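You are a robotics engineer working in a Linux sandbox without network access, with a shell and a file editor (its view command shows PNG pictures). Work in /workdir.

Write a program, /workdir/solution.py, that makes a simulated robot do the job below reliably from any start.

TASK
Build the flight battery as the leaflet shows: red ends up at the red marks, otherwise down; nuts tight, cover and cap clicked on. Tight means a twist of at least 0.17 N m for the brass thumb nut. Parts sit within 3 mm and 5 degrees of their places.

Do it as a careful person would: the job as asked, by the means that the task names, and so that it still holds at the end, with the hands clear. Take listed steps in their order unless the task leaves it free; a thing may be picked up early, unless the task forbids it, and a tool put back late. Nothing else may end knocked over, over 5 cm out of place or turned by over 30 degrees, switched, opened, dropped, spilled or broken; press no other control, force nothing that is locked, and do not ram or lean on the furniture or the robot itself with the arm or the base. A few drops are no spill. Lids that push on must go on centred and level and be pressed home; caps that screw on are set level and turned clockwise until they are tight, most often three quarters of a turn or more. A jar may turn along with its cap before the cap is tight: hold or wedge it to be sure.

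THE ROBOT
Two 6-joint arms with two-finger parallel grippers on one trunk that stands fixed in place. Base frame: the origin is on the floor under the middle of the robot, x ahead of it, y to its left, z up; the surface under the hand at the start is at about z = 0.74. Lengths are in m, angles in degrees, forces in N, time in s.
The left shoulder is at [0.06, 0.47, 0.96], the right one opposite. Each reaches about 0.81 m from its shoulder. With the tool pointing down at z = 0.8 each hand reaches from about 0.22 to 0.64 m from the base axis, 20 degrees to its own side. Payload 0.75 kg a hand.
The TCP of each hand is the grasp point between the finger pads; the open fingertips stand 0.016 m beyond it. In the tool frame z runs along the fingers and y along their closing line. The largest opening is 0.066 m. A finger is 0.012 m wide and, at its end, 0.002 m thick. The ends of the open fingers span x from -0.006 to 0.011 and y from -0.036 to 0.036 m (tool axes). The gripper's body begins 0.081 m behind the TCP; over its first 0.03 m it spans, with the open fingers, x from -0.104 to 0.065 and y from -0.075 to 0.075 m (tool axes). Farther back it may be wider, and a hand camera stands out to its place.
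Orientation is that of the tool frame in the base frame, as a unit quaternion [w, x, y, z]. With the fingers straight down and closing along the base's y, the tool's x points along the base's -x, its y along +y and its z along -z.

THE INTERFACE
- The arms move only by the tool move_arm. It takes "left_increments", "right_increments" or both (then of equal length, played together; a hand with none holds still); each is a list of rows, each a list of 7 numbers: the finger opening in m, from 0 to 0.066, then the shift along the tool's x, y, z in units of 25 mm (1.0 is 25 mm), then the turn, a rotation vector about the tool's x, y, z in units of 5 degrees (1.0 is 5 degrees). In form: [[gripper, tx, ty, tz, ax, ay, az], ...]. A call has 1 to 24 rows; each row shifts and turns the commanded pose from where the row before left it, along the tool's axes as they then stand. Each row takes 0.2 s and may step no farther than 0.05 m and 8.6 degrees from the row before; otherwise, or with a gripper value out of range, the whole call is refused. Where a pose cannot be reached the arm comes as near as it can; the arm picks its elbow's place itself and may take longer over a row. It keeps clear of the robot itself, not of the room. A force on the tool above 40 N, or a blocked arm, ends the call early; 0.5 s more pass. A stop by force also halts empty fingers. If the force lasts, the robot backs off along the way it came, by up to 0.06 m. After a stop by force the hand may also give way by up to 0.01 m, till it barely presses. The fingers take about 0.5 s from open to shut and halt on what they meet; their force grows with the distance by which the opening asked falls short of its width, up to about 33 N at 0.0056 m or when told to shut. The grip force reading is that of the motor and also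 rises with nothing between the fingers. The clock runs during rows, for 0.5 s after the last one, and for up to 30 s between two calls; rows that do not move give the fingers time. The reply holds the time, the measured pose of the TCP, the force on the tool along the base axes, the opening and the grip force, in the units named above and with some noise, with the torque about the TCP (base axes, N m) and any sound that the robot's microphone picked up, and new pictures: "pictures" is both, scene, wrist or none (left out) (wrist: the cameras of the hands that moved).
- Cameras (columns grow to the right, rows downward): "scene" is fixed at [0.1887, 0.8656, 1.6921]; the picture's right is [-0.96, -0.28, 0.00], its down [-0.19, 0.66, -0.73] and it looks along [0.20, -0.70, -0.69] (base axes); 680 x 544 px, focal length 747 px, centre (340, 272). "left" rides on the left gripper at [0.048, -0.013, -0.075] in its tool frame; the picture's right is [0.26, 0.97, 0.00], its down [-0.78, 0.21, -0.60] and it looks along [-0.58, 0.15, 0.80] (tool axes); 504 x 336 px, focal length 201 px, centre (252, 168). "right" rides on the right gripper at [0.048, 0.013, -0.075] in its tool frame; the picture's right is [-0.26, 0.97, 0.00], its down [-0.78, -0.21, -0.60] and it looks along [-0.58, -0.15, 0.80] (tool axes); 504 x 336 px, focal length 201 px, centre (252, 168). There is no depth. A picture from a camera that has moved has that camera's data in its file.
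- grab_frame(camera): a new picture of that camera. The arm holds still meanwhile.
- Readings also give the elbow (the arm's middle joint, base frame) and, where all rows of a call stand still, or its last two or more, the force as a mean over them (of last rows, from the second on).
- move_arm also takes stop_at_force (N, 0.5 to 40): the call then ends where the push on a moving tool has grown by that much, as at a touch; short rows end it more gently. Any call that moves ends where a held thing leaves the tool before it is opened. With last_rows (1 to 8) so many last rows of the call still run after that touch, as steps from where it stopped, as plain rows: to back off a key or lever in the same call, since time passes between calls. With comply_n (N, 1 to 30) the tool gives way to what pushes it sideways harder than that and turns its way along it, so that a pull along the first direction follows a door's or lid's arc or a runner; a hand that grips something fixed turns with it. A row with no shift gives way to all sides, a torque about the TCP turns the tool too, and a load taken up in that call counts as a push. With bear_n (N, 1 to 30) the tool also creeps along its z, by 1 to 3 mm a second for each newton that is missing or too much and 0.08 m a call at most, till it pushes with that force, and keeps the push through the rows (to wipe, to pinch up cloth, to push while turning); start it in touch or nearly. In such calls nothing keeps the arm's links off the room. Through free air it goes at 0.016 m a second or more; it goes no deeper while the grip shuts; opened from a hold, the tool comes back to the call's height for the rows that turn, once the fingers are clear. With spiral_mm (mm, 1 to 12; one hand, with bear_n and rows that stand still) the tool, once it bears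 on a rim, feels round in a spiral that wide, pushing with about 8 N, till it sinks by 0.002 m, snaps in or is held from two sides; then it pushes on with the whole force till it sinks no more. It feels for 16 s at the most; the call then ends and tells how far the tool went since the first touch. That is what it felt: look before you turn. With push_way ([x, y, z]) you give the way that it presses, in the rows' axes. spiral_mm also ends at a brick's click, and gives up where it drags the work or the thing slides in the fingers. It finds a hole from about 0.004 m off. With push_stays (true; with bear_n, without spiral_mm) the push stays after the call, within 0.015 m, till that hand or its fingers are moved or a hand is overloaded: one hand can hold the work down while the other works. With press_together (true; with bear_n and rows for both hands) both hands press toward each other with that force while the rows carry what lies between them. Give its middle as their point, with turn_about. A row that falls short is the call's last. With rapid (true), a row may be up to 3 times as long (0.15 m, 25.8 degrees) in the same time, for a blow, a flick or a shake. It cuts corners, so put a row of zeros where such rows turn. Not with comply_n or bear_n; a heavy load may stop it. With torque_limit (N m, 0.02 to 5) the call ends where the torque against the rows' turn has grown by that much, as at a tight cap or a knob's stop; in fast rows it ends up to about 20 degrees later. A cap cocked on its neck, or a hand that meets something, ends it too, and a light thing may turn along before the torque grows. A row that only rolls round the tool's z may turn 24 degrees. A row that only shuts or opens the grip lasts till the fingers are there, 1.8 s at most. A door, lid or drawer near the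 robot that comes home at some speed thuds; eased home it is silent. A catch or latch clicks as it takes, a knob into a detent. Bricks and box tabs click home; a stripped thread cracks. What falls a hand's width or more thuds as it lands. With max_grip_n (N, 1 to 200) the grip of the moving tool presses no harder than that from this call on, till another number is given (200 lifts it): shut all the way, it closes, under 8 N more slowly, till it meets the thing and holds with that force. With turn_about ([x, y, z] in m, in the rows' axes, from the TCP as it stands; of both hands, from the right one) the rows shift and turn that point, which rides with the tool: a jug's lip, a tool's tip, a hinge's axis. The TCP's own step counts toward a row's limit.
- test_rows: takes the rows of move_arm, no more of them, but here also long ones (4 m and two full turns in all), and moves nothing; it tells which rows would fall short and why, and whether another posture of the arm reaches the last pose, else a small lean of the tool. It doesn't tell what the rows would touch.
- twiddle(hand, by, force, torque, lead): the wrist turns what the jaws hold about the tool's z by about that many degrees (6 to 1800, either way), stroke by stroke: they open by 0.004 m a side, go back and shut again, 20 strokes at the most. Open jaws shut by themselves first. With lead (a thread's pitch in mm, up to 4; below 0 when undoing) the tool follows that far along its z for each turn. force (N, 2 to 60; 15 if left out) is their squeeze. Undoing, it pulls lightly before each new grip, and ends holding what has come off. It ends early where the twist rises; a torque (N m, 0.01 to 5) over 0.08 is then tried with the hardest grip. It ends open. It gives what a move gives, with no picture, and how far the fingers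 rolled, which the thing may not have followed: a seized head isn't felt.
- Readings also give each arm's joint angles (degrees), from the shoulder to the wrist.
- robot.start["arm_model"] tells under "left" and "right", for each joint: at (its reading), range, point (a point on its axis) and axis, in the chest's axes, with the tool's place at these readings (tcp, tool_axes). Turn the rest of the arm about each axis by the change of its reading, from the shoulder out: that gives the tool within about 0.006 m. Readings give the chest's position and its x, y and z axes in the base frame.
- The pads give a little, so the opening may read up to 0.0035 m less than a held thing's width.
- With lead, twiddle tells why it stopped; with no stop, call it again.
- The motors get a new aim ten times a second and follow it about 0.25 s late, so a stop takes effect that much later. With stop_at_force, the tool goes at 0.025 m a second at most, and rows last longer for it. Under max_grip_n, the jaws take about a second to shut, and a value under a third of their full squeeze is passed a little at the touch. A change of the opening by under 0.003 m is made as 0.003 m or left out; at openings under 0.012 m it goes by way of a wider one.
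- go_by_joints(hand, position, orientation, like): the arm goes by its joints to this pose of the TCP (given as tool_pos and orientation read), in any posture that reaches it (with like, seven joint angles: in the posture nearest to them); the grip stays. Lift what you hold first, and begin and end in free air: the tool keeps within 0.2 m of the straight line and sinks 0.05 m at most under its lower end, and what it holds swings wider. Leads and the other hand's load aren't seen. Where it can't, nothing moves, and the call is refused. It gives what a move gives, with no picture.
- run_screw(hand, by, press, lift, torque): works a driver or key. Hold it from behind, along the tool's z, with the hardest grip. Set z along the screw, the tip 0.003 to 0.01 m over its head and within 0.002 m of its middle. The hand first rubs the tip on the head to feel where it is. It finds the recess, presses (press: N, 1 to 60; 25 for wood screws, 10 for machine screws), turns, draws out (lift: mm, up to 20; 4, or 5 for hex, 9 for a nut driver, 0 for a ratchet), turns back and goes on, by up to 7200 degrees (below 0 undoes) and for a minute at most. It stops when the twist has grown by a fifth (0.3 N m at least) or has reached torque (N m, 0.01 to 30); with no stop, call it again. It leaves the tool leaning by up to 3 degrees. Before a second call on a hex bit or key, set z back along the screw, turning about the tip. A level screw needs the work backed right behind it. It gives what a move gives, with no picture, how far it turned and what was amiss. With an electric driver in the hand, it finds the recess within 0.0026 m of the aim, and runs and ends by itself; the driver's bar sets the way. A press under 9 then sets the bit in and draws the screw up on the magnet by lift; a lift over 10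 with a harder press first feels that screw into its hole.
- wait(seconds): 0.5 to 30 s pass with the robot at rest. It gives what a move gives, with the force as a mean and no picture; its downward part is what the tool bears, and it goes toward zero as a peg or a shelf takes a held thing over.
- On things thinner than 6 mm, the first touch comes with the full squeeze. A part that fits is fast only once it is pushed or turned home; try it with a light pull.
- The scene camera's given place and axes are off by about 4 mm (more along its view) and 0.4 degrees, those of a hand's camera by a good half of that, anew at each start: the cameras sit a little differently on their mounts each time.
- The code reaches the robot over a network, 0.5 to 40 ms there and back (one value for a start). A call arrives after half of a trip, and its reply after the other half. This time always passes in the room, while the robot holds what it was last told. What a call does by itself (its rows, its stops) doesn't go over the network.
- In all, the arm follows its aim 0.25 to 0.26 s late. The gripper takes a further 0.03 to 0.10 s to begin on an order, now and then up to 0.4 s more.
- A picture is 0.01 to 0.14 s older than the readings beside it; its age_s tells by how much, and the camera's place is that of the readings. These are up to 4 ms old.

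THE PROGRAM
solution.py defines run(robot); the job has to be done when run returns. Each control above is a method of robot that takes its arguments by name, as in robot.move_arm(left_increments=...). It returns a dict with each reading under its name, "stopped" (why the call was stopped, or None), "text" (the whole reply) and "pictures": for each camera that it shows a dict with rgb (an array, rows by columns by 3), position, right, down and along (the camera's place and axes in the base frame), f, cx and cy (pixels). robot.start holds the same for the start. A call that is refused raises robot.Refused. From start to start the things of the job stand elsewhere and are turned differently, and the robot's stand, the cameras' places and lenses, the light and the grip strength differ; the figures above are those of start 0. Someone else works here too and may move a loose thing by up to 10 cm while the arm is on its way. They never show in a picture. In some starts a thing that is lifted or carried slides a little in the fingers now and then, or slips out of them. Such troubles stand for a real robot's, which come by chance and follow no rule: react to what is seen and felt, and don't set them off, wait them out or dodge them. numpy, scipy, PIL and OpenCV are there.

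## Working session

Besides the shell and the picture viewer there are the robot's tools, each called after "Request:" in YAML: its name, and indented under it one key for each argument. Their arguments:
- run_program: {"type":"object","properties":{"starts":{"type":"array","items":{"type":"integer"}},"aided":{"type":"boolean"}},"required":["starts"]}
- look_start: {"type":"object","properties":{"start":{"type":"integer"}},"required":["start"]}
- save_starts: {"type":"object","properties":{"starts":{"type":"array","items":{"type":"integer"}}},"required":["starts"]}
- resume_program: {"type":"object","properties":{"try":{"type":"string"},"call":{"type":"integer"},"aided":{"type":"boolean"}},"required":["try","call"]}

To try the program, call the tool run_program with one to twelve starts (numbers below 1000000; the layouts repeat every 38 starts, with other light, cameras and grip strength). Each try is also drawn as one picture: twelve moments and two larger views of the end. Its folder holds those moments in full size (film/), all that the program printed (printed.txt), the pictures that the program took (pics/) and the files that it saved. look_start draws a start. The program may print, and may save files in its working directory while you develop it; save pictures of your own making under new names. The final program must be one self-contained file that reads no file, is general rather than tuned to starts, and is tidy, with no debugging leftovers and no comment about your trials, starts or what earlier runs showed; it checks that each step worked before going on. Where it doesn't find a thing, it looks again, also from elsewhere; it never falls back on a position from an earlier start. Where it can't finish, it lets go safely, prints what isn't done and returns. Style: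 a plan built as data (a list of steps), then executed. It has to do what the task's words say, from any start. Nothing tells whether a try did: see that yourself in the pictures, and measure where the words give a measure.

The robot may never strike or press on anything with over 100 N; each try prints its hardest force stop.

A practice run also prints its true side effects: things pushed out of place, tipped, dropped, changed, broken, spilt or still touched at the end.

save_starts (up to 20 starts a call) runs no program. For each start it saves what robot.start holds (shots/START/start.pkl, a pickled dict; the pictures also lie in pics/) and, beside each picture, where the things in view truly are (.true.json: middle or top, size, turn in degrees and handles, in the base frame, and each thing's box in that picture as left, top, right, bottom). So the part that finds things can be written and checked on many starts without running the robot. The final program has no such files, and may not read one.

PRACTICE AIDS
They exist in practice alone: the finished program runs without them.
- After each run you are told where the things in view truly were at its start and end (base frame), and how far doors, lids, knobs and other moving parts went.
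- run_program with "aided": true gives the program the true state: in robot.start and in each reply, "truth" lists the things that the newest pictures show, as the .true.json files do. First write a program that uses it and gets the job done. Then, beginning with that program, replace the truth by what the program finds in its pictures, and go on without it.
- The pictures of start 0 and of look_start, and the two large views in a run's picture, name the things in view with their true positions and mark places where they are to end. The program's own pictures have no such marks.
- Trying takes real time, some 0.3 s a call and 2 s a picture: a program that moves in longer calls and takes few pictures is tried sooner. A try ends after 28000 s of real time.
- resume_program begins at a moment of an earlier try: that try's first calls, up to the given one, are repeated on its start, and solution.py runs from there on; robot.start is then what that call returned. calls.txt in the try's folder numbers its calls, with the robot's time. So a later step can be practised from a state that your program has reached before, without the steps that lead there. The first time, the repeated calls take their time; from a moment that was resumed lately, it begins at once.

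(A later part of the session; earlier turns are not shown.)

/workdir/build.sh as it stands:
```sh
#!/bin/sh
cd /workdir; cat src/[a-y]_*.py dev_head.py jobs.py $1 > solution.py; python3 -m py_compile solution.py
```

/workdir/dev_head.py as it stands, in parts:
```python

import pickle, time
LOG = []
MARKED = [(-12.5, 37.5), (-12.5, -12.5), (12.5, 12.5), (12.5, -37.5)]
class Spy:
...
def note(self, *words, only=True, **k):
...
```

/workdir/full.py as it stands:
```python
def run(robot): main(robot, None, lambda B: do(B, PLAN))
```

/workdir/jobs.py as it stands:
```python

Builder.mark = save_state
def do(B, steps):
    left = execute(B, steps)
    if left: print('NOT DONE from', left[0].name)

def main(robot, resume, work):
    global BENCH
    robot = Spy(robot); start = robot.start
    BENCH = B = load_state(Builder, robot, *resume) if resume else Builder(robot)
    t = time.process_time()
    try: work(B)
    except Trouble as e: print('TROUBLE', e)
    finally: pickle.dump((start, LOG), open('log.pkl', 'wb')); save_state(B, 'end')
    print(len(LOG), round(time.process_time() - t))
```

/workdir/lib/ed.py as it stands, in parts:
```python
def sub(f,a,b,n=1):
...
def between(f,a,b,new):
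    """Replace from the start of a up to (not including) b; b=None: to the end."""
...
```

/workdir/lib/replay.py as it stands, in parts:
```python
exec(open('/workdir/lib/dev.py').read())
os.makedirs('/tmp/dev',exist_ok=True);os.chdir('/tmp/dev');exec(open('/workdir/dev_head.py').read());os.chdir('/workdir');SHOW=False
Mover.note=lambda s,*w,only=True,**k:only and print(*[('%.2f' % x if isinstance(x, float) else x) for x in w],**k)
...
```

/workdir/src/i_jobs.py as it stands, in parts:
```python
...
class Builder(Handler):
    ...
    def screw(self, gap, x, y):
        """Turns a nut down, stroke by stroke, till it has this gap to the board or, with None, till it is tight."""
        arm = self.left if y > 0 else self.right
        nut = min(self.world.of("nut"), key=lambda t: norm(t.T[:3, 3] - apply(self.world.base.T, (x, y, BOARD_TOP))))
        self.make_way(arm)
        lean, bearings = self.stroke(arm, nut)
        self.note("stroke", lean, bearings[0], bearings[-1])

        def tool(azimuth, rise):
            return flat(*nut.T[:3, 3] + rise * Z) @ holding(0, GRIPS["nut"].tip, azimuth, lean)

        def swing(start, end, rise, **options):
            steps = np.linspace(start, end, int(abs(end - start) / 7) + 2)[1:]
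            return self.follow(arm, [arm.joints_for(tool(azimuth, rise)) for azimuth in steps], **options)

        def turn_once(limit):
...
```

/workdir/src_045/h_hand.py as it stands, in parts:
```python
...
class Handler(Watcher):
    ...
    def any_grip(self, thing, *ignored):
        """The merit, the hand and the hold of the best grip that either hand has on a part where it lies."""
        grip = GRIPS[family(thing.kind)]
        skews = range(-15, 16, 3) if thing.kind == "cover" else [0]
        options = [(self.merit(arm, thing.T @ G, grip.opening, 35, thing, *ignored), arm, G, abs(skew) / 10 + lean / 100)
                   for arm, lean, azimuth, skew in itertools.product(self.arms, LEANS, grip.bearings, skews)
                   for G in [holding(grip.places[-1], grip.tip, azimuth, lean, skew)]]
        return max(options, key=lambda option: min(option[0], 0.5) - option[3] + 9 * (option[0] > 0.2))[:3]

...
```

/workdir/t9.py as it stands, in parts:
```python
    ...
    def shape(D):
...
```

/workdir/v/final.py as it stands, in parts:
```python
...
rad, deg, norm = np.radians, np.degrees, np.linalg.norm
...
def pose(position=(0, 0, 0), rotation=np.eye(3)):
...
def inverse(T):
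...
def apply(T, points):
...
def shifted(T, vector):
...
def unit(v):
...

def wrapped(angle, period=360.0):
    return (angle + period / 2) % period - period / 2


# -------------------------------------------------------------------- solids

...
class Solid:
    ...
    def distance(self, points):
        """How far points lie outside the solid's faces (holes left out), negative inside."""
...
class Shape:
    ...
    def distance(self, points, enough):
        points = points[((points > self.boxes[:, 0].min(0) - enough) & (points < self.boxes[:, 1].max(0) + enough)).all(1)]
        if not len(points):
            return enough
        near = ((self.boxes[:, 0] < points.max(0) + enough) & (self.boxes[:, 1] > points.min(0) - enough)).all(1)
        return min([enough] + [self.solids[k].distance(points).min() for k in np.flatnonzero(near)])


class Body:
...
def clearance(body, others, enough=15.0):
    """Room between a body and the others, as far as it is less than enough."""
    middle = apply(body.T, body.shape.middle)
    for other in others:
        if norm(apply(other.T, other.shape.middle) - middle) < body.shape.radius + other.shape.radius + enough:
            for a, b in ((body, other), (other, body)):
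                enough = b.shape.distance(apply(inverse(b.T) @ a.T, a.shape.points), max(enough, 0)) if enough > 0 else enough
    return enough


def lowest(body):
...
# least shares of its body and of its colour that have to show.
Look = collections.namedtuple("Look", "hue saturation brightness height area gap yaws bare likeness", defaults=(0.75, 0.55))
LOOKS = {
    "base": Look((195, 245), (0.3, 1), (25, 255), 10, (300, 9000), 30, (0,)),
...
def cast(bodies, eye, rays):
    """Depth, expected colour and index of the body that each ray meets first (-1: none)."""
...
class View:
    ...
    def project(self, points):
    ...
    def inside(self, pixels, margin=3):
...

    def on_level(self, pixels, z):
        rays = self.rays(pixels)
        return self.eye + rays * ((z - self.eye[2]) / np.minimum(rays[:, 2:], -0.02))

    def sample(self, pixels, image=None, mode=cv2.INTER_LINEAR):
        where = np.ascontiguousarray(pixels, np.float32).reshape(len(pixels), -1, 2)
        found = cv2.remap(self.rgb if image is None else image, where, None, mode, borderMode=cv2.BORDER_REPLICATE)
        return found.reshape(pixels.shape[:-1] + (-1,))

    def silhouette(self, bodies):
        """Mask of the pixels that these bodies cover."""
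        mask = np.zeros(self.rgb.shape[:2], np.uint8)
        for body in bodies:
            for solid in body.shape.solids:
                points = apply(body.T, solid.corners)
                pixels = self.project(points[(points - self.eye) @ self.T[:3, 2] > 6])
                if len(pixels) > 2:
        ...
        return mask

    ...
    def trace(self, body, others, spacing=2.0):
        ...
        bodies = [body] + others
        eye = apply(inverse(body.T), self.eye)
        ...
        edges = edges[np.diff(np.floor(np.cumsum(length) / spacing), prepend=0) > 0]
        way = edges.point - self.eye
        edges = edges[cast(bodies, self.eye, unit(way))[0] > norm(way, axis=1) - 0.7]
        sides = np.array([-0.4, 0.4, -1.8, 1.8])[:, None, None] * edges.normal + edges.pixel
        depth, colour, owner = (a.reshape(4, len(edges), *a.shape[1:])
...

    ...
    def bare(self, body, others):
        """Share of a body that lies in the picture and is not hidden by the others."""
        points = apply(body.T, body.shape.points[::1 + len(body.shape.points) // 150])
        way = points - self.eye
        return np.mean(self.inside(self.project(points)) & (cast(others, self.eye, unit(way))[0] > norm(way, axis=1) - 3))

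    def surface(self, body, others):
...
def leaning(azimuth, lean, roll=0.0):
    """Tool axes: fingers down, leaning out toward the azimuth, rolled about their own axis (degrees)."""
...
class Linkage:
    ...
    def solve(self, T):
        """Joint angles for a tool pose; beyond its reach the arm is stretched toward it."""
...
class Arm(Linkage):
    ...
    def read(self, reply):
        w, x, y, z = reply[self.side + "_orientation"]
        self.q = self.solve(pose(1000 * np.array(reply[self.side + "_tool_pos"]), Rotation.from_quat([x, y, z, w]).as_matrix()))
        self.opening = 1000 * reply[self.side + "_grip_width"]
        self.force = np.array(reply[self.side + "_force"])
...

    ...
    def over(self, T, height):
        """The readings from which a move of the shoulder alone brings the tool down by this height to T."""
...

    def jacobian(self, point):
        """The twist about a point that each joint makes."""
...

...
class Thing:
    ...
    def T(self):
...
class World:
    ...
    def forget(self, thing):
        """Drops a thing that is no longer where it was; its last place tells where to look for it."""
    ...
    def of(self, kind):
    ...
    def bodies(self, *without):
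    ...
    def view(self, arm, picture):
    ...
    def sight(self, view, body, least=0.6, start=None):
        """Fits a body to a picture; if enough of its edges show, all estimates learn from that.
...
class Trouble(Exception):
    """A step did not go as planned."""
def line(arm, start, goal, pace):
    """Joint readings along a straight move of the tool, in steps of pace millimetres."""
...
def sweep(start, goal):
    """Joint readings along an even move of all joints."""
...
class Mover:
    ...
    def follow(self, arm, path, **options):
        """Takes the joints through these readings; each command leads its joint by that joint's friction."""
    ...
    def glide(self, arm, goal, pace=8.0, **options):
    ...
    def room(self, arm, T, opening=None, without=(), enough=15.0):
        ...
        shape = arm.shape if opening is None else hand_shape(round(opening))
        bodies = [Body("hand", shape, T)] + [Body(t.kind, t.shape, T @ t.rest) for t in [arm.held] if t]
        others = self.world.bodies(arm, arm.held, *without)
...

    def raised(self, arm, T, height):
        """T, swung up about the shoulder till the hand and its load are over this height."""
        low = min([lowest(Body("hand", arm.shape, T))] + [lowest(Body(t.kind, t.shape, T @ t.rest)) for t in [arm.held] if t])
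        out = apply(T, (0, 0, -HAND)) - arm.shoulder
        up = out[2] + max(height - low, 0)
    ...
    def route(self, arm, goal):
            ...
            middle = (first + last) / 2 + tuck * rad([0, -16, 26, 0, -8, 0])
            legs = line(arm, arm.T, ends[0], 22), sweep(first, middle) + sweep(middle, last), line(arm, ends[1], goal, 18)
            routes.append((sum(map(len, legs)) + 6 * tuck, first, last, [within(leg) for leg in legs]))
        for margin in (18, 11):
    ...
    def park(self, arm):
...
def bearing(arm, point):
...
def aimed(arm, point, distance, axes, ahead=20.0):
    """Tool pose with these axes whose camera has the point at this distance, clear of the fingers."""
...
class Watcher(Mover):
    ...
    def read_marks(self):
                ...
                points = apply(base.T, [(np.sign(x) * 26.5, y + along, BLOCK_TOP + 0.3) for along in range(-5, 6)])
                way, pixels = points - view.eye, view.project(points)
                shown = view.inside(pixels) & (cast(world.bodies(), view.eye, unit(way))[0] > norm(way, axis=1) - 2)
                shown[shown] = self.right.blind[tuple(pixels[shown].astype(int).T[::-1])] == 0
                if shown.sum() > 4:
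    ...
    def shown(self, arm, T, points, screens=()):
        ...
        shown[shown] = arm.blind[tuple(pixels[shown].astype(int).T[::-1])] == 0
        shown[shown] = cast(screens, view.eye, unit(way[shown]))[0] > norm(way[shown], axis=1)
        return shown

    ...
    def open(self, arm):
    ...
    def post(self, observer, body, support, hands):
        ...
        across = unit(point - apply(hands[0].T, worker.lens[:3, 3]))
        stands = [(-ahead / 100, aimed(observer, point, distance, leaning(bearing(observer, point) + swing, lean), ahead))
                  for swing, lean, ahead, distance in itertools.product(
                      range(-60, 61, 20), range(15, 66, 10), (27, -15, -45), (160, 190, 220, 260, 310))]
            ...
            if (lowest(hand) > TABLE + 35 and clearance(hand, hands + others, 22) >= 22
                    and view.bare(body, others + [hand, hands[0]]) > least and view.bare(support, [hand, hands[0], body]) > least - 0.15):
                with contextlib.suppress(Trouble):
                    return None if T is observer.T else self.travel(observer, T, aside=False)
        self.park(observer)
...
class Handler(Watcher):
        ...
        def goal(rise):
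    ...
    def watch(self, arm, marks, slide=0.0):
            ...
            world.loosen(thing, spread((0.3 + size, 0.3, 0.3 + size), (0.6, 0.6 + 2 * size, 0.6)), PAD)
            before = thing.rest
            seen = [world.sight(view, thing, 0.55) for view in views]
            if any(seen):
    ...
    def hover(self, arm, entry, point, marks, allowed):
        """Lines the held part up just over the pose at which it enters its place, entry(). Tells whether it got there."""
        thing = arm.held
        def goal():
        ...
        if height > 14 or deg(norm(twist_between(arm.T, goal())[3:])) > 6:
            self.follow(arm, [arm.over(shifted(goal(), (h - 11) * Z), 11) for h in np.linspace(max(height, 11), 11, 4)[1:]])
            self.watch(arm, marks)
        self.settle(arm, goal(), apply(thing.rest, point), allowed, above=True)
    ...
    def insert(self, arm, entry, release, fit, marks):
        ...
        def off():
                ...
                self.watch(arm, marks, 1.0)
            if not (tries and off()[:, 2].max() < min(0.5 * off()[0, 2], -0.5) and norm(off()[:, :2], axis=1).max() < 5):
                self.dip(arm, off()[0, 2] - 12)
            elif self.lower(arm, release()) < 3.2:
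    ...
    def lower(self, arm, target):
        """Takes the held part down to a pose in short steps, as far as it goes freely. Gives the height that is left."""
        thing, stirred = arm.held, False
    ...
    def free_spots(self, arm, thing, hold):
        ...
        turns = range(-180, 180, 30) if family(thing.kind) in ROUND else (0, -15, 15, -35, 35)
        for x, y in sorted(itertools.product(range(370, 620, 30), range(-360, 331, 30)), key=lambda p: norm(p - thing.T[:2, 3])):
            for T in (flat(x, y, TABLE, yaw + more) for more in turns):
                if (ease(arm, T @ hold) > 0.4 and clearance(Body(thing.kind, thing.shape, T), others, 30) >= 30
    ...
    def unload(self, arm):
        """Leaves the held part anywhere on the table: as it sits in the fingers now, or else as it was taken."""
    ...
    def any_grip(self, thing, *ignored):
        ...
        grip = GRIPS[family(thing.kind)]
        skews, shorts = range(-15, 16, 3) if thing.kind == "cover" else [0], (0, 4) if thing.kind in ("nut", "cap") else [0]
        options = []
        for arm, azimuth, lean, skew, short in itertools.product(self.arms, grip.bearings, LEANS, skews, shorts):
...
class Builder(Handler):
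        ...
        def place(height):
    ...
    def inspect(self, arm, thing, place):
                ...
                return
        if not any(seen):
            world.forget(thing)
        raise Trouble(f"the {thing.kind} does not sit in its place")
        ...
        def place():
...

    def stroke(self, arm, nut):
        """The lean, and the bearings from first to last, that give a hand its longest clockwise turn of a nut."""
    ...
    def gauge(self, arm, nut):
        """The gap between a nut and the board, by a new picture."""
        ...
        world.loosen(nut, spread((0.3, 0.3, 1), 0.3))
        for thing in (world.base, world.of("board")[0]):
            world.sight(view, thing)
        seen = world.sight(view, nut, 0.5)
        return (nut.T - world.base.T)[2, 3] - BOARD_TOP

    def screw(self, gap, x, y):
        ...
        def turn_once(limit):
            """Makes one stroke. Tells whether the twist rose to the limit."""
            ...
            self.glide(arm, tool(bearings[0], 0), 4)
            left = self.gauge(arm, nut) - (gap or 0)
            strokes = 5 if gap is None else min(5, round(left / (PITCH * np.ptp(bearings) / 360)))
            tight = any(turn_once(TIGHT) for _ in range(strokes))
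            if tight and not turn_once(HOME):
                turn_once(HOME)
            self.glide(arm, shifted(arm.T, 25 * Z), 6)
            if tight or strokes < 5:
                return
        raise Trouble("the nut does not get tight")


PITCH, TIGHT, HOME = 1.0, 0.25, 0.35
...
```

```bash
cd /workdir && python3 - <<'EOF'
exec(open('lib/ed.py').read())
sub('a_geo.py','''

def wrapped(angle, period=360.0):
    return (angle + period / 2) % period - period / 2
''','')
sub('/workdir/dev_head.py','import pickle, time\n','import pickle, time\ndef wrapped(angle, period=360.0): return (angle + period / 2) % period - period / 2\n')
between('c_view.py','    def on_level(','    def sample(','')
sub('a_geo.py','''        points = points[((points > self.boxes[:, 0].min(0) - enough) & (points < self.boxes[:, 1].max(0) + enough)).all(1)]
        if not len(points):
            return enough
        near = ((self.boxes[:, 0] < points.max(0) + enough) & (self.boxes[:, 1] > points.min(0) - enough)).all(1)
''','''        """How far the nearest of the points lies outside, as far as that is less than enough."""
        lows, highs = self.boxes[:, 0] - enough, self.boxes[:, 1] + enough
        points = points[((points > lows.min(0)) & (points < highs.max(0))).all(1)]
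        if not len(points):
            return enough
        near = ((lows < points.max(0)) & (highs > points.min(0))).all(1)
''')
sub('a_geo.py','''                enough = b.shape.distance(apply(inverse(b.T) @ a.T, a.shape.points), max(enough, 0)) if enough > 0 else enough
''','''                if enough > 0:
                    enough = b.shape.distance(apply(inverse(b.T) @ a.T, a.shape.points), enough)
''')
sub('b_parts.py','''Look = collections.namedtuple("Look", "hue saturation brightness height area gap yaws bare likeness", defaults=(0.75, 0.55))''',
'''Look = collections.namedtuple("Look", "hue saturation brightness height area gap yaws bare likeness",
                              defaults=(0.75, 0.55))''')
sub('c_view.py','''        way = points - self.eye
        return np.mean(self.inside(self.project(points)) & (cast(others, self.eye, unit(way))[0] > norm(way, axis=1) - 3))
''','''        return np.mean(self.inside(self.project(points)) & self.open_to(points, others, 3))
''')
sub('c_view.py','''    def silhouette(self, bodies):''','''    def open_to(self, points, bodies, slack=0.0):
        """Which points are not hidden by these bodies."""
        way = points - self.eye
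        return cast(bodies, self.eye, unit(way))[0] > norm(way, axis=1) - slack

    def silhouette(self, bodies):''')
sub('c_view.py','''        way = edges.point - self.eye
        edges = edges[cast(bodies, self.eye, unit(way))[0] > norm(way, axis=1) - 0.7]
''','''        edges = edges[self.open_to(edges.point, bodies, 0.7)]
''')
sub('g_look.py','''                way, pixels = points - view.eye, view.project(points)
                shown = view.inside(pixels) & (cast(world.bodies(), view.eye, unit(way))[0] > norm(way, axis=1) - 2)
''','''                pixels = view.project(points)
                shown = view.inside(pixels) & view.open_to(points, world.bodies(), 2)
''')
sub('g_look.py','''        shown[shown] = cast(screens, view.eye, unit(way[shown]))[0] > norm(way[shown], axis=1)
''','''        shown[shown] = view.open_to(points[shown], screens)
''')
sub('d_arm.py','''        self.q = self.solve(pose(1000 * np.array(reply[self.side + "_tool_pos"]), Rotation.from_quat([x, y, z, w]).as_matrix()))
''','''        axes = Rotation.from_quat([x, y, z, w]).as_matrix()
        self.q = self.solve(pose(1000 * np.array(reply[self.side + "_tool_pos"]), axes))
''')
sub('d_arm.py','''    def jacobian(self, point):''','''    def load_at(self, T):
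        """What the hand holds, as a list of bodies, if the tool stood at T."""
        return [] if self.held is None else [Body(self.held.kind, self.held.shape, T @ self.held.rest)]

    def jacobian(self, point):''')
sub('f_motion.py','''[Body("hand", shape, T)] + [Body(t.kind, t.shape, T @ t.rest) for t in [arm.held] if t]''','''[Body("hand", shape, T)] + arm.load_at(T)''')
sub('f_motion.py','''        low = min([lowest(Body("hand", arm.shape, T))] + [lowest(Body(t.kind, t.shape, T @ t.rest)) for t in [arm.held] if t])
''','''        low = min(map(lowest, [Body("hand", arm.shape, T)] + arm.load_at(T)))
''')
sub('f_motion.py','''            legs = line(arm, arm.T, ends[0], 22), sweep(first, middle) + sweep(middle, last), line(arm, ends[1], goal, 18)
''','''            legs = (line(arm, arm.T, ends[0], 22), sweep(first, middle) + sweep(middle, last),
                    line(arm, ends[1], goal, 18))
''')
sub('g_look.py','''        stands = [(-ahead / 100, aimed(observer, point, distance, leaning(bearing(observer, point) + swing, lean), ahead))
''','''        azimuth = bearing(observer, point)
        stands = [(-ahead / 100, aimed(observer, point, distance, leaning(azimuth + swing, lean), ahead))
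''')
sub('g_look.py','''                    and view.bare(body, others + [hand, hands[0]]) > least and view.bare(support, [hand, hands[0], body]) > least - 0.15):
''','''                    and view.bare(body, others + [hand, hands[0]]) > least
                    and view.bare(support, [hand, hands[0], body]) > least - 0.15):
''')
sub('h_hand.py','''"""Lines the held part up just over the pose at which it enters its place, entry(). Tells whether it got there."""''',
'''"""Lines the held part up just over entry(), where it enters its place. Tells whether it got there."""''')
sub('h_hand.py','''            self.follow(arm, [arm.over(shifted(goal(), (h - 11) * Z), 11) for h in np.linspace(max(height, 11), 11, 4)[1:]])
''','''            rises = np.linspace(max(height - 11, 0), 0, 4)[1:]
            self.follow(arm, [arm.over(shifted(goal(), rise * Z), 11) for rise in rises])
''')
sub('h_hand.py','''            if not (tries and off()[:, 2].max() < min(0.5 * off()[0, 2], -0.5) and norm(off()[:, :2], axis=1).max() < 5):
''','''            sunk = tries and off()[:, 2].max() < min(0.5 * off()[0, 2], -0.5)
            if not sunk or norm(off()[:, :2], axis=1).max() > 5:
''')
sub('h_hand.py','''"""Takes the held part down to a pose in short steps, as far as it goes freely. Gives the height that is left."""''',
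'''"""Takes the held part down to a pose in short steps, as far as it goes freely. Gives the height left."""''')
sub('h_hand.py','''        for x, y in sorted(itertools.product(range(370, 620, 30), range(-360, 331, 30)), key=lambda p: norm(p - thing.T[:2, 3])):
''','''        places = itertools.product(range(370, 620, 30), range(-360, 331, 30))
        for x, y in sorted(places, key=lambda place: norm(place - thing.T[:2, 3])):
''')
sub('h_hand.py','''        skews, shorts = range(-15, 16, 3) if thing.kind == "cover" else [0], (0, 4) if thing.kind in ("nut", "cap") else [0]
''','''        skews = range(-15, 16, 3) if thing.kind == "cover" else [0]
        shorts = (0, 4) if thing.kind in ("nut", "cap") else [0]
''')
sub('h_hand.py','''            before = thing.rest
''','''            before = thing.rest  # dev
''')
sub('i_jobs.py','''        for thing in (world.base, world.of("board")[0]):
            world.sight(view, thing)
        seen = world.sight(view, nut, 0.5)
        self.note("gauge", seen, view.share,''','''        for thing, least in ((world.base, 0.6), (world.of("board")[0], 0.6), (nut, 0.5)):
            world.sight(view, thing, least)
        self.note("gauge", view.share,''')
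sub('i_jobs.py','''        self.note("stroke", lean, bearings[0], bearings[-1])
''','''        advance = PITCH * np.ptp(bearings) / 360
        self.note("stroke", lean, bearings[0], bearings[-1])
''')
between('i_jobs.py','''            left = self.gauge(arm, nut) - (gap or 0)''','''        raise Trouble("the nut does not get tight")''','''            left = self.gauge(arm, nut) - (gap or 0)
            strokes = 5 if gap is None else int(np.clip(round(left / advance), 0, 5))
            tight = any(turn_once(TIGHT) for _ in range(strokes))
            if tight and not turn_once(HOME):
                turn_once(HOME)
            self.glide(arm, shifted(arm.T, 25 * Z), 6)
            nut.rest = shifted(nut.rest, -np.clip(left, 0, strokes * advance) * Z)
            if strokes < 5 or tight and self.gauge(arm, nut) < 1.8:
                return
''')
sub('i_jobs.py','''        if not any(seen):
            world.forget(thing)''','''        if not any(seen) and not thing.clicked:
            world.forget(thing)''')
sub('i_jobs.py','''    def stroke(self, arm, nut):''','''    def give_up(self):
        """Puts down what the hands hold and clears them, as far as that can be done."""
        for arm in self.arms:
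            with contextlib.suppress(Trouble, self.robot.Refused):
                if arm.held:
                    self.unload(arm)
                self.park(arm)

    def stroke(self, arm, nut):''')
EOF
python3 final.py v/final.py; for r in runs/04[4-7]_start*; do echo -n "$(grep -c 'gauge False' $r/notes.txt) "; done
```

```text
0 5 0 0 5 0 0 0 5 0 0 0 0 6 0 0 0 0 0 0 0 6 0 0 0 0 0 0 0 5 0 7 3 0 0 5 3 
```

```bash
cd /workdir && ./build.sh full.py && rm -rf src_049 && cp -r src src_049 && df -h /workdir | tail -1
```

```text
/dev/vda        252G   18G   64G  22% /
```

Request:
run_program:
  starts: [77,54,27,81,82,83,84,85,86,87,88,89]
  aided: true

```text
start 77: the program ran to its end; ended at 1595 s after 915 calls; force stops 0; side effects: none; picture: runs/049_start77/film.png
truly, at the start (base frame, m): round cell middle [0.399, 0.282, 0.781], turned 128.0 degrees; round cell middle [0.438, 0.313, 0.781], turned 128.0 degrees; round cell middle [0.43, 0.243, 0.781], turned 128.0 degrees; round cell middle [0.469, 0.274, 0.781], turned 128.0 degrees; round cell middle [0.461, 0.203, 0.781], turned 128.0 degrees; round cell middle [0.5, 0.234, 0.781], turned 128.0 degrees; round cell middle [0.492, 0.164, 0.781], turned 128.0 degrees; round cell middle [0.531, 0.195, 0.781], turned 128.0 degrees; link frame middle [0.639, 0.231, 0.748], turned -79.0 degrees; copper link middle [0.476, -0.161, 0.746], turned -74.0 degrees; copper link middle [0.364, -0.182, 0.746], turned -118.0 degrees; copper link middle [0.452, -0.233, 0.746], turned -65.0 degrees; copper link middle [0.397, -0.318, 0.746], turned -87.0 degrees; balance board middle [0.551, -0.258, 0.756], turned -92.0 degrees; brass thumb nut middle [0.738, -0.355, 0.747], turned -52.0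 degrees; battery cover middle [0.632, -0.241, 0.78], turned -91.0 degrees
truly, at the end (base frame, m): battery cover middle [0.574, -0.031, 0.822], turned -90.0 degrees; connector cap middle [0.575, -0.03, 0.87], turned -10.0 degrees; cell holder middle [0.465, 0.239, 0.751], turned -52.0 degrees; thumb nut middle [0.47, -0.478, 0.749], turned -90.0 degrees; thumb nut middle [0.528, -0.478, 0.749], turned -90.0 degrees; thumb nut middle [0.47, -0.535, 0.749], turned -90.0 degrees; thumb nut middle [0.528, -0.535, 0.749], turned -90.0 degrees; stub aerial middle [0.59, -0.475, 0.761], turned -90.0 degrees; nose camera middle [0.586, -0.535, 0.752], turned -90.0 degrees; motor arm middle [0.47, -0.642, 0.754], turned -90.0 degrees; small battery middle [0.655, -0.505, 0.753], turned -90.0 degrees; battery base middle [0.574, -0.031, 0.799], turned -90.0 degrees; scrap tray middle [0.655, 0.525, 0.754], turned -90.0 degrees
915 99

start 54: the program ran to its end; ended at 1602 s after 957 calls; force stops 0; side effects: none; picture: runs/049_start54/film.png
truly, at the start (base frame, m): round cell middle [0.491, 0.267, 0.781], turned 104.0 degrees; round cell middle [0.54, 0.279, 0.781], turned 104.0 degrees; round cell middle [0.503, 0.218, 0.781], turned 104.0 degrees; round cell middle [0.552, 0.23, 0.781], turned 104.0 degrees; round cell middle [0.515, 0.17, 0.781], turned 104.0 degrees; round cell middle [0.564, 0.181, 0.781], turned 104.0 degrees; round cell middle [0.527, 0.121, 0.781], turned 104.0 degrees; round cell middle [0.575, 0.133, 0.781], turned 104.0 degrees; link frame middle [0.661, 0.205, 0.748], turned -87.0 degrees; copper link middle [0.498, -0.16, 0.746], turned -117.0 degrees; copper link middle [0.413, -0.142, 0.746], turned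 -77.0 degrees; copper link middle [0.469, -0.258, 0.746], turned -61.0 degrees; copper link middle [0.373, -0.328, 0.746], turned -119.0 degrees; balance board middle [0.586, -0.256, 0.756], turned -90.0 degrees; brass thumb nut middle [0.531, -0.322, 0.747], turned -102.0 degrees; brass thumb nut middle [0.589, -0.382, 0.747], turned -101.0 degrees
truly, at the end (base frame, m): battery cover middle [0.575, -0.031, 0.822], turned -90.0 degrees; connector cap middle [0.576, -0.03, 0.87], turned -45.0 degrees; thumb nut middle [0.47, -0.478, 0.749], turned -90.0 degrees; cell holder middle [0.533, 0.2, 0.751], turned -76.0 degrees; thumb nut middle [0.528, -0.478, 0.749], turned -90.0 degrees; thumb nut middle [0.47, -0.535, 0.749], turned -90.0 degrees; thumb nut middle [0.528, -0.535, 0.749], turned -90.0 degrees; stub aerial middle [0.59, -0.475, 0.761], turned -90.0 degrees; nose camera middle [0.586, -0.535, 0.752], turned -90.0 degrees; motor arm middle [0.47, -0.642, 0.754], turned -90.0 degrees; small battery middle [0.655, -0.505, 0.753], turned -90.0 degrees; battery base middle [0.575, -0.031, 0.799], turned -90.0 degrees; scrap tray middle [0.655, 0.525, 0.754], turned -90.0 degrees
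957 109

start 27: the program ran to its end; ended at 1647 s after 942 calls; force stops 0; side effects: none; picture: runs/049_start27/film.png
truly, at the start (base frame, m): round cell middle [0.339, 0.189, 0.781], turned 116.0 degrees; round cell middle [0.384, 0.212, 0.781], turned 116.0 degrees; round cell middle [0.361, 0.145, 0.781], turned 116.0 degrees; round cell middle [0.406, 0.167, 0.781], turned 116.0 degrees; round cell middle [0.384, 0.1, 0.781], turned 116.0 degrees; round cell middle [0.428, 0.122, 0.781], turned 116.0 degrees; round cell middle [0.406, 0.055, 0.781], turned 116.0 degrees; round cell middle [0.45, 0.077, 0.781], turned 116.0 degrees; link frame middle [0.611, 0.221, 0.748], turned -79.0 degrees; copper link middle [0.423, -0.177, 0.746], turned -97.0 degrees; copper link middle [0.393, -0.235, 0.746], turned -59.0 degrees; copper link middle [0.471, -0.287, 0.746], turned -114.0 degrees; copper link middle [0.372, -0.326, 0.746], turned -116.0 degrees; balance board middle [0.552, -0.242, 0.756], turned -94.0 degrees; brass thumb nut middle [0.55, -0.41, 0.747], turned -110.0 degrees; brass thumb nut middle [0.605, -0.409, 0.747], turned -67.0 degrees
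truly, at the end (base frame, m): battery cover middle [0.574, -0.03, 0.822], turned -90.0 degrees; connector cap middle [0.575, -0.03, 0.87], turned -82.0 degrees; thumb nut middle [0.47, -0.478, 0.749], turned -90.0 degrees; cell holder middle [0.395, 0.133, 0.751], turned -64.0 degrees; thumb nut middle [0.47, -0.535, 0.749], turned -90.0 degrees; thumb nut middle [0.528, -0.478, 0.749], turned -90.0 degrees; thumb nut middle [0.528, -0.535, 0.749], turned -90.0 degrees; stub aerial middle [0.59, -0.475, 0.761], turned -90.0 degrees; nose camera middle [0.586, -0.535, 0.752], turned -90.0 degrees; motor arm middle [0.47, -0.642, 0.754], turned -90.0 degrees; small battery middle [0.655, -0.505, 0.753], turned -90.0 degrees; battery base middle [0.574, -0.03, 0.799], turned -90.0 degrees
copper link 3: the link is not where it was
942 112

start 81: the program ran to its end; ended at 1653 s after 944 calls; force stops 0; side effects: none; picture: runs/049_start81/film.png
truly, at the start (base frame, m): round cell middle [0.514, 0.332, 0.781], turned 73.0 degrees; round cell middle [0.561, 0.317, 0.781], turned 73.0 degrees; round cell middle [0.499, 0.284, 0.781], turned 73.0 degrees; round cell middle [0.547, 0.269, 0.781], turned 73.0 degrees; round cell middle [0.485, 0.236, 0.781], turned 73.0 degrees; round cell middle [0.533, 0.221, 0.781], turned 73.0 degrees; round cell middle [0.471, 0.188, 0.781], turned 73.0 degrees; round cell middle [0.518, 0.173, 0.781], turned 73.0 degrees; link frame middle [0.665, 0.219, 0.748], turned -90.0 degrees; copper link middle [0.432, -0.147, 0.746], turned -69.0 degrees; copper link middle [0.445, -0.233, 0.746], turned -93.0 degrees; copper link middle [0.382, -0.285, 0.746], turned -115.0 degrees; copper link middle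 [0.352, -0.226, 0.746], turned -88.0 degrees; balance board middle [0.552, -0.264, 0.756], turned -93.0 degrees; brass thumb nut middle [0.429, -0.374, 0.747], turned -96.0 degrees; brass thumb nut middle [0.493, -0.381, 0.747], turned -108.0 degrees
truly, at the end (base frame, m): battery cover middle [0.575, -0.03, 0.822], turned -90.0 degrees; connector cap middle [0.575, -0.03, 0.869], turned -105.0 degrees; thumb nut middle [0.47, -0.478, 0.749], turned -90.0 degrees; cell holder middle [0.516, 0.253, 0.751], turned -107.0 degrees; thumb nut middle [0.528, -0.478, 0.749], turned -90.0 degrees; thumb nut middle [0.47, -0.535, 0.749], turned -90.0 degrees; thumb nut middle [0.528, -0.535, 0.749], turned -90.0 degrees; stub aerial middle [0.59, -0.475, 0.761], turned -90.0 degrees; nose camera middle [0.587, -0.535, 0.752], turned -90.0 degrees; motor arm middle [0.47, -0.641, 0.754], turned -90.0 degrees; small battery middle [0.655, -0.505, 0.753], turned -90.0 degrees; battery base middle [0.575, -0.03, 0.799], turned -90.0 degrees; scrap tray middle [0.655, 0.525, 0.754], turned -90.0 degrees
link frame: the frame is not where it was
link frame: the frame slipped out of the fingers
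944 112

start 82: the program ran to its end; ended at 1600 s after 893 calls; force stops 0; side effects: none; picture: runs/049_start82/film.png
truly, at the start (base frame, m): round cell middle [0.35, 0.175, 0.781], turned 122.0 degrees; round cell middle [0.392, 0.201, 0.781], turned 122.0 degrees; round cell middle [0.376, 0.132, 0.781], turned 122.0 degrees; round cell middle [0.419, 0.159, 0.781], turned 122.0 degrees; round cell middle [0.403, 0.09, 0.781], turned 122.0 degrees; round cell middle [0.445, 0.116, 0.781], turned 122.0 degrees; round cell middle [0.429, 0.048, 0.781], turned 122.0 degrees; round cell middle [0.471, 0.074, 0.781], turned 122.0 degrees; link frame middle [0.634, 0.201, 0.748], turned -89.0 degrees; copper link middle [0.434, -0.082, 0.746], turned -67.0 degrees; copper link middle [0.374, -0.129, 0.746], turned -93.0 degrees; copper link middle [0.435, -0.292, 0.746], turned -99.0 degrees; copper link middle [0.445, -0.348, 0.746], turned -92.0 degrees; balance board middle [0.549, -0.242, 0.756], turned -86.0 degrees; brass thumb nut middle [0.462, -0.396, 0.747], turned -74.0 degrees; brass thumb nut middle [0.542, -0.372, 0.747], turned -89.0 degrees
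truly, at the end (base frame, m): battery cover middle [0.574, -0.03, 0.822], turned -90.0 degrees; connector cap middle [0.575, -0.03, 0.87], turned -97.0 degrees; thumb nut middle [0.47, -0.478, 0.749], turned -90.0 degrees; cell holder middle [0.411, 0.124, 0.751], turned -58.0 degrees; thumb nut middle [0.528, -0.478, 0.749], turned -90.0 degrees; thumb nut middle [0.47, -0.535, 0.749], turned -90.0 degrees; thumb nut middle [0.528, -0.535, 0.749], turned -90.0 degrees; stub aerial middle [0.59, -0.475, 0.761], turned -90.0 degrees; nose camera middle [0.586, -0.535, 0.752], turned -90.0 degrees; motor arm middle [0.47, -0.642, 0.754], turned -90.0 degrees; small battery middle [0.655, -0.505, 0.753], turned -90.0 degrees; battery base middle [0.574, -0.03, 0.799], turned -90.0 degrees; scrap tray middle [0.655, 0.525, 0.754], turned -90.0 degrees
balance board: the board is not where it was
893 101

start 83: the program ran to its end; ended at 1668 s after 951 calls; force stops 0; side effects: none; picture: runs/049_start83/film.png
truly, at the start (base frame, m): round cell middle [0.354, 0.152, 0.781], turned 106.0 degrees; round cell middle [0.403, 0.165, 0.781], turned 106.0 degrees; round cell middle [0.368, 0.103, 0.781], turned 106.0 degrees; round cell middle [0.416, 0.117, 0.781], turned 106.0 degrees; round cell middle [0.381, 0.055, 0.781], turned 106.0 degrees; round cell middle [0.429, 0.069, 0.781], turned 106.0 degrees; round cell middle [0.395, 0.007, 0.781], turned 106.0 degrees; round cell middle [0.443, 0.02, 0.781], turned 106.0 degrees; link frame middle [0.639, 0.175, 0.748], turned -100.0 degrees; copper link middle [0.424, -0.154, 0.746], turned -119.0 degrees; copper link middle [0.372, -0.206, 0.746], turned -78.0 degrees; copper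 link middle [0.426, -0.282, 0.746], turned -99.0 degrees; copper link middle [0.431, -0.334, 0.746], turned -96.0 degrees; balance board middle [0.548, -0.242, 0.756], turned -87.0 degrees; brass thumb nut middle [0.509, -0.406, 0.747], turned -96.0 degrees; brass thumb nut middle [0.584, -0.38, 0.747], turned -106.0 degrees
truly, at the end (base frame, m): battery cover middle [0.574, -0.031, 0.822], turned -90.0 degrees; connector cap middle [0.575, -0.03, 0.87], turned -98.0 degrees; thumb nut middle [0.47, -0.478, 0.749], turned -90.0 degrees; thumb nut middle [0.47, -0.535, 0.749], turned -90.0 degrees; thumb nut middle [0.528, -0.478, 0.749], turned -90.0 degrees; cell holder middle [0.399, 0.086, 0.751], turned -74.0 degrees; thumb nut middle [0.528, -0.535, 0.749], turned -90.0 degrees; stub aerial middle [0.59, -0.475, 0.761], turned -90.0 degrees; nose camera middle [0.586, -0.535, 0.752], turned -90.0 degrees; motor arm middle [0.47, -0.642, 0.754], turned -90.0 degrees; small battery middle [0.655, -0.505, 0.753], turned -90.0 degrees
right thumb nut: the nut slipped out of the fingers
951 106

start 84: the program ran to its end; ended at 1605 s after 925 calls; force stops 0; side effects: none; picture: runs/049_start84/film.png
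truly, at the start (base frame, m): round cell middle [0.432, 0.163, 0.781], turned 58.0 degrees; round cell middle [0.475, 0.136, 0.781], turned 58.0 degrees; round cell middle [0.405, 0.121, 0.781], turned 58.0 degrees; round cell middle [0.448, 0.094, 0.781], turned 58.0 degrees; round cell middle [0.379, 0.079, 0.781], turned 58.0 degrees; round cell middle [0.421, 0.052, 0.781], turned 58.0 degrees; round cell middle [0.352, 0.036, 0.781], turned 58.0 degrees; round cell middle [0.394, 0.01, 0.781], turned 58.0 degrees; link frame middle [0.587, 0.201, 0.748], turned -74.0 degrees; copper link middle [0.401, -0.062, 0.746], turned -81.0 degrees; copper link middle [0.458, -0.178, 0.746], turned -113.0 degrees; copper link middle [0.361, -0.181, 0.746], turned -81.0 degrees; copper link middle [0.404, -0.234, 0.746], turned -114.0 degrees; balance board middle [0.548, -0.249, 0.756], turned -87.0 degrees; brass thumb nut middle [0.449, -0.375, 0.747], turned -99.0 degrees; brass thumb nut middle [0.615, -0.409, 0.747], turned -72.0 degrees
truly, at the end (base frame, m): battery cover middle [0.575, -0.031, 0.822], turned -91.0 degrees; connector cap middle [0.576, -0.03, 0.87], turned -81.0 degrees; thumb nut middle [0.47, -0.478, 0.749], turned -90.0 degrees; thumb nut middle [0.528, -0.478, 0.749], turned -90.0 degrees; thumb nut middle [0.47, -0.535, 0.749], turned -90.0 degrees; cell holder middle [0.413, 0.086, 0.751], turned -122.0 degrees; thumb nut middle [0.528, -0.535, 0.749], turned -90.0 degrees; stub aerial middle [0.59, -0.475, 0.761], turned -90.0 degrees; nose camera middle [0.586, -0.535, 0.752], turned -90.0 degrees; motor arm middle [0.47, -0.642, 0.754], turned -90.0 degrees; small battery middle [0.655, -0.505, 0.753], turned -90.0 degrees;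 scrap tray middle [0.655, 0.525, 0.754], turned -90.0 degrees; battery base middle [0.575, -0.031, 0.799], turned -90.0 degrees; motor arm middle [0.528, -0.642, 0.754], turned -90.0 degrees
925 103

start 85: the program ran to its end; ended at 1654 s after 945 calls; force stops 0; side effects: none; picture: runs/049_start85/film.png
truly, at the start (base frame, m): round cell middle [0.325, 0.232, 0.781], turned 125.0 degrees; round cell middle [0.366, 0.261, 0.781], turned 125.0 degrees; round cell middle [0.353, 0.191, 0.781], turned 125.0 degrees; round cell middle [0.394, 0.22, 0.781], turned 125.0 degrees; round cell middle [0.382, 0.15, 0.781], turned 125.0 degrees; round cell middle [0.423, 0.179, 0.781], turned 125.0 degrees; round cell middle [0.41, 0.109, 0.781], turned 125.0 degrees; round cell middle [0.451, 0.137, 0.781], turned 125.0 degrees; link frame middle [0.602, 0.197, 0.748], turned -99.0 degrees; copper link middle [0.45, -0.168, 0.746], turned -108.0 degrees; copper link middle [0.422, -0.246, 0.746], turned -95.0 degrees; copper link middle [0.39, -0.199, 0.746], turned -102.0 degrees; copper link middle [0.404, -0.323, 0.746], turned -120.0 degrees; balance board middle [0.545, -0.229, 0.756], turned -95.0 degrees; brass thumb nut middle [0.547, -0.342, 0.747], turned -102.0 degrees; brass thumb nut middle [0.628, -0.398, 0.747], turned -104.0 degrees
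truly, at the end (base frame, m): battery cover middle [0.575, -0.03, 0.822], turned -90.0 degrees; connector cap middle [0.575, -0.03, 0.87], turned 75.0 degrees; cell holder middle [0.388, 0.185, 0.751], turned -55.0 degrees; thumb nut middle [0.47, -0.478, 0.749], turned -90.0 degrees; thumb nut middle [0.528, -0.478, 0.749], turned -90.0 degrees; thumb nut middle [0.47, -0.535, 0.749], turned -90.0 degrees; thumb nut middle [0.528, -0.535, 0.749], turned -90.0 degrees; stub aerial middle [0.59, -0.475, 0.761], turned -90.0 degrees; nose camera middle [0.586, -0.535, 0.752], turned -90.0 degrees; motor arm middle [0.47, -0.642, 0.754], turned -90.0 degrees; small battery middle [0.655, -0.505, 0.753], turned -90.0 degrees; battery base middle [0.575, -0.03, 0.799], turned -90.0 degrees; scrap tray middle [0.655, 0.525, 0.754], turned -90.0 degrees
945 104

start 86: the program ran to its end; ended at 1596 s after 895 calls; force stops 0; side effects: none; picture: runs/049_start86/film.png
truly, at the start (base frame, m): round cell middle [0.481, 0.322, 0.781], turned 70.0 degrees; round cell middle [0.528, 0.305, 0.781], turned 70.0 degrees; round cell middle [0.465, 0.275, 0.781], turned 70.0 degrees; round cell middle [0.512, 0.258, 0.781], turned 70.0 degrees; round cell middle [0.448, 0.228, 0.781], turned 70.0 degrees; round cell middle [0.495, 0.211, 0.781], turned 70.0 degrees; round cell middle [0.431, 0.181, 0.781], turned 70.0 degrees; round cell middle [0.478, 0.164, 0.781], turned 70.0 degrees; link frame middle [0.603, 0.179, 0.748], turned -91.0 degrees; copper link middle [0.469, -0.084, 0.746], turned -128.0 degrees; copper link middle [0.375, -0.17, 0.746], turned -116.0 degrees; copper link middle [0.468, -0.181, 0.746], turned -98.0 degrees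; copper link middle [0.362, -0.246, 0.746], turned -116.0 degrees; balance board middle [0.545, -0.265, 0.756], turned -86.0 degrees; brass thumb nut middle [0.56, -0.419, 0.747], turned -82.0 degrees; brass thumb nut middle [0.622, -0.389, 0.747], turned -111.0 degrees
truly, at the end (base frame, m): battery cover middle [0.575, -0.03, 0.822], turned -90.0 degrees; connector cap middle [0.575, -0.03, 0.869], turned -39.0 degrees; cell holder middle [0.48, 0.243, 0.751], turned -110.0 degrees; thumb nut middle [0.47, -0.478, 0.749], turned -90.0 degrees; thumb nut middle [0.528, -0.478, 0.749], turned -90.0 degrees; thumb nut middle [0.47, -0.535, 0.749], turned -90.0 degrees; thumb nut middle [0.528, -0.535, 0.749], turned -90.0 degrees; stub aerial middle [0.59, -0.475, 0.761], turned -90.0 degrees; nose camera middle [0.586, -0.535, 0.752], turned -90.0 degrees; motor arm middle [0.47, -0.642, 0.754], turned -90.0 degrees; small battery middle [0.655, -0.505, 0.753], turned -90.0 degrees; battery base middle [0.575, -0.03, 0.799], turned -90.0 degrees; scrap tray middle [0.655, 0.525, 0.754], turned -90.0 degrees
copper link 2: the link is not where it was
895 111

start 87: the program ran to its end; ended at 1690 s after 956 calls; force stops 0; side effects: none; picture: runs/049_start87/film.png
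truly, at the start (base frame, m): round cell middle [0.394, 0.271, 0.781], turned 88.0 degrees; round cell middle [0.444, 0.269, 0.781], turned 88.0 degrees; round cell middle [0.392, 0.221, 0.781], turned 88.0 degrees; round cell middle [0.442, 0.219, 0.781], turned 88.0 degrees; round cell middle [0.39, 0.171, 0.781], turned 88.0 degrees; round cell middle [0.44, 0.169, 0.781], turned 88.0 degrees; round cell middle [0.389, 0.121, 0.781], turned 88.0 degrees; round cell middle [0.439, 0.119, 0.781], turned 88.0 degrees; link frame middle [0.591, 0.26, 0.748], turned -121.0 degrees; copper link middle [0.433, -0.123, 0.746], turned -124.0 degrees; copper link middle [0.457, -0.229, 0.746], turned -56.0 degrees; copper link middle [0.368, -0.247, 0.746], turned -107.0 degrees; copper link middle [0.41, -0.294, 0.746], turned -79.0 degrees; balance board middle [0.566, -0.264, 0.756], turned -90.0 degrees; brass thumb nut middle [0.427, -0.339, 0.747], turned -87.0 degrees; brass thumb nut middle [0.735, -0.342, 0.747], turned -102.0 degrees
truly, at the end (base frame, m): battery cover middle [0.575, -0.03, 0.822], turned -90.0 degrees; connector cap middle [0.575, -0.03, 0.87], turned -19.0 degrees; cell holder middle [0.416, 0.195, 0.751], turned -92.0 degrees; thumb nut middle [0.47, -0.478, 0.749], turned -90.0 degrees; thumb nut middle [0.528, -0.478, 0.749], turned -90.0 degrees; thumb nut middle [0.47, -0.535, 0.749], turned -90.0 degrees; thumb nut middle [0.528, -0.535, 0.749], turned -90.0 degrees; stub aerial middle [0.59, -0.475, 0.761], turned -90.0 degrees; nose camera middle [0.587, -0.535, 0.752], turned -90.0 degrees; motor arm middle [0.47, -0.641, 0.754], turned -90.0 degrees; small battery middle [0.655, -0.505, 0.753], turned -90.0 degrees; battery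 base middle [0.575, -0.03, 0.799], turned -90.0 degrees
copper link 1: the link is not where it was
956 105

start 88: the program ran to its end; ended at 1672 s after 946 calls; force stops 0; side effects: none; picture: runs/049_start88/film.png
truly, at the start (base frame, m): round cell middle [0.339, 0.239, 0.781], turned 129.0 degrees; round cell middle [0.378, 0.27, 0.781], turned 129.0 degrees; round cell middle [0.37, 0.2, 0.781], turned 129.0 degrees; round cell middle [0.409, 0.231, 0.781], turned 129.0 degrees; round cell middle [0.402, 0.161, 0.781], turned 129.0 degrees; round cell middle [0.441, 0.192, 0.781], turned 129.0 degrees; round cell middle [0.433, 0.122, 0.781], turned 129.0 degrees; round cell middle [0.472, 0.153, 0.781], turned 129.0 degrees; link frame middle [0.657, 0.223, 0.748], turned -76.0 degrees; copper link middle [0.445, -0.176, 0.746], turned -90.0 degrees; copper link middle [0.381, -0.172, 0.746], turned -74.0 degrees; copper link middle [0.413, -0.238, 0.746], turned -124.0 degrees; copper link middle [0.452, -0.367, 0.746], turned -55.0 degrees; balance board middle [0.542, -0.246, 0.756], turned -90.0 degrees; brass thumb nut middle [0.574, -0.398, 0.747], turned -89.0 degrees; brass thumb nut middle [0.631, -0.391, 0.747], turned -97.0 degrees
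truly, at the end (base frame, m): battery cover middle [0.575, -0.03, 0.822], turned -90.0 degrees; connector cap middle [0.575, -0.03, 0.87], turned -111.0 degrees; cell holder middle [0.406, 0.196, 0.751], turned -51.0 degrees; thumb nut middle [0.47, -0.478, 0.749], turned -90.0 degrees; thumb nut middle [0.528, -0.478, 0.749], turned -90.0 degrees; thumb nut middle [0.47, -0.535, 0.749], turned -90.0 degrees; thumb nut middle [0.528, -0.535, 0.749], turned -90.0 degrees; stub aerial middle [0.59, -0.475, 0.761], turned -90.0 degrees; nose camera middle [0.586, -0.535, 0.752], turned -90.0 degrees; motor arm middle [0.47, -0.642, 0.754], turned -90.0 degrees; small battery middle [0.655, -0.505, 0.753], turned -90.0 degrees; scrap tray middle [0.655, 0.525, 0.754], turned -90.0 degrees; battery base middle [0.575, -0.03, 0.799], turned -90.0 degrees; motor arm middle [0.528, -0.642, 0.754], turned -90.0 degrees
946 102

start 89: the program ran to its end; ended at 1570 s after 910 calls; force stops 0; side effects: none; picture: runs/049_start89/film.png
truly, at the start (base frame, m): round cell middle [0.445, 0.246, 0.781], turned 86.0 degrees; round cell middle [0.495, 0.242, 0.781], turned 86.0 degrees; round cell middle [0.441, 0.196, 0.781], turned 86.0 degrees; round cell middle [0.491, 0.192, 0.781], turned 86.0 degrees; round cell middle [0.437, 0.146, 0.781], turned 86.0 degrees; round cell middle [0.487, 0.143, 0.781], turned 86.0 degrees; round cell middle [0.433, 0.097, 0.781], turned 86.0 degrees; round cell middle [0.483, 0.093, 0.781], turned 86.0 degrees; link frame middle [0.599, 0.272, 0.748], turned -56.0 degrees; copper link middle [0.427, -0.125, 0.746], turned -75.0 degrees; copper link middle [0.365, -0.153, 0.746], turned -85.0 degrees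; copper link middle [0.387, -0.219, 0.746], turned -59.0 degrees; copper link middle [0.48, -0.332, 0.746], turned -103.0 degrees; balance board middle [0.569, -0.265, 0.756], turned -94.0 degrees; brass thumb nut middle [0.676, -0.311, 0.747], turned -60.0 degrees; brass thumb nut middle [0.491, -0.402, 0.747], turned -120.0 degrees
truly, at the end (base frame, m): battery cover middle [0.574, -0.031, 0.822], turned -90.0 degrees; connector cap middle [0.575, -0.03, 0.87], turned -10.0 degrees; thumb nut middle [0.47, -0.478, 0.749], turned -90.0 degrees; cell holder middle [0.464, 0.169, 0.751], turned -94.0 degrees; thumb nut middle [0.528, -0.478, 0.749], turned -90.0 degrees; thumb nut middle [0.47, -0.535, 0.749], turned -90.0 degrees; thumb nut middle [0.528, -0.535, 0.749], turned -90.0 degrees; stub aerial middle [0.59, -0.475, 0.761], turned -90.0 degrees; nose camera middle [0.586, -0.535, 0.752], turned -90.0 degrees; motor arm middle [0.47, -0.642, 0.754], turned -90.0 degrees; small battery middle [0.655, -0.505, 0.753], turned -90.0 degrees; scrap tray middle [0.655, 0.525, 0.754], turned -90.0 degrees; battery base middle [0.574, -0.031, 0.799], turned -90.0 degrees
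left thumb nut: the nut is not where it was
910 108
```

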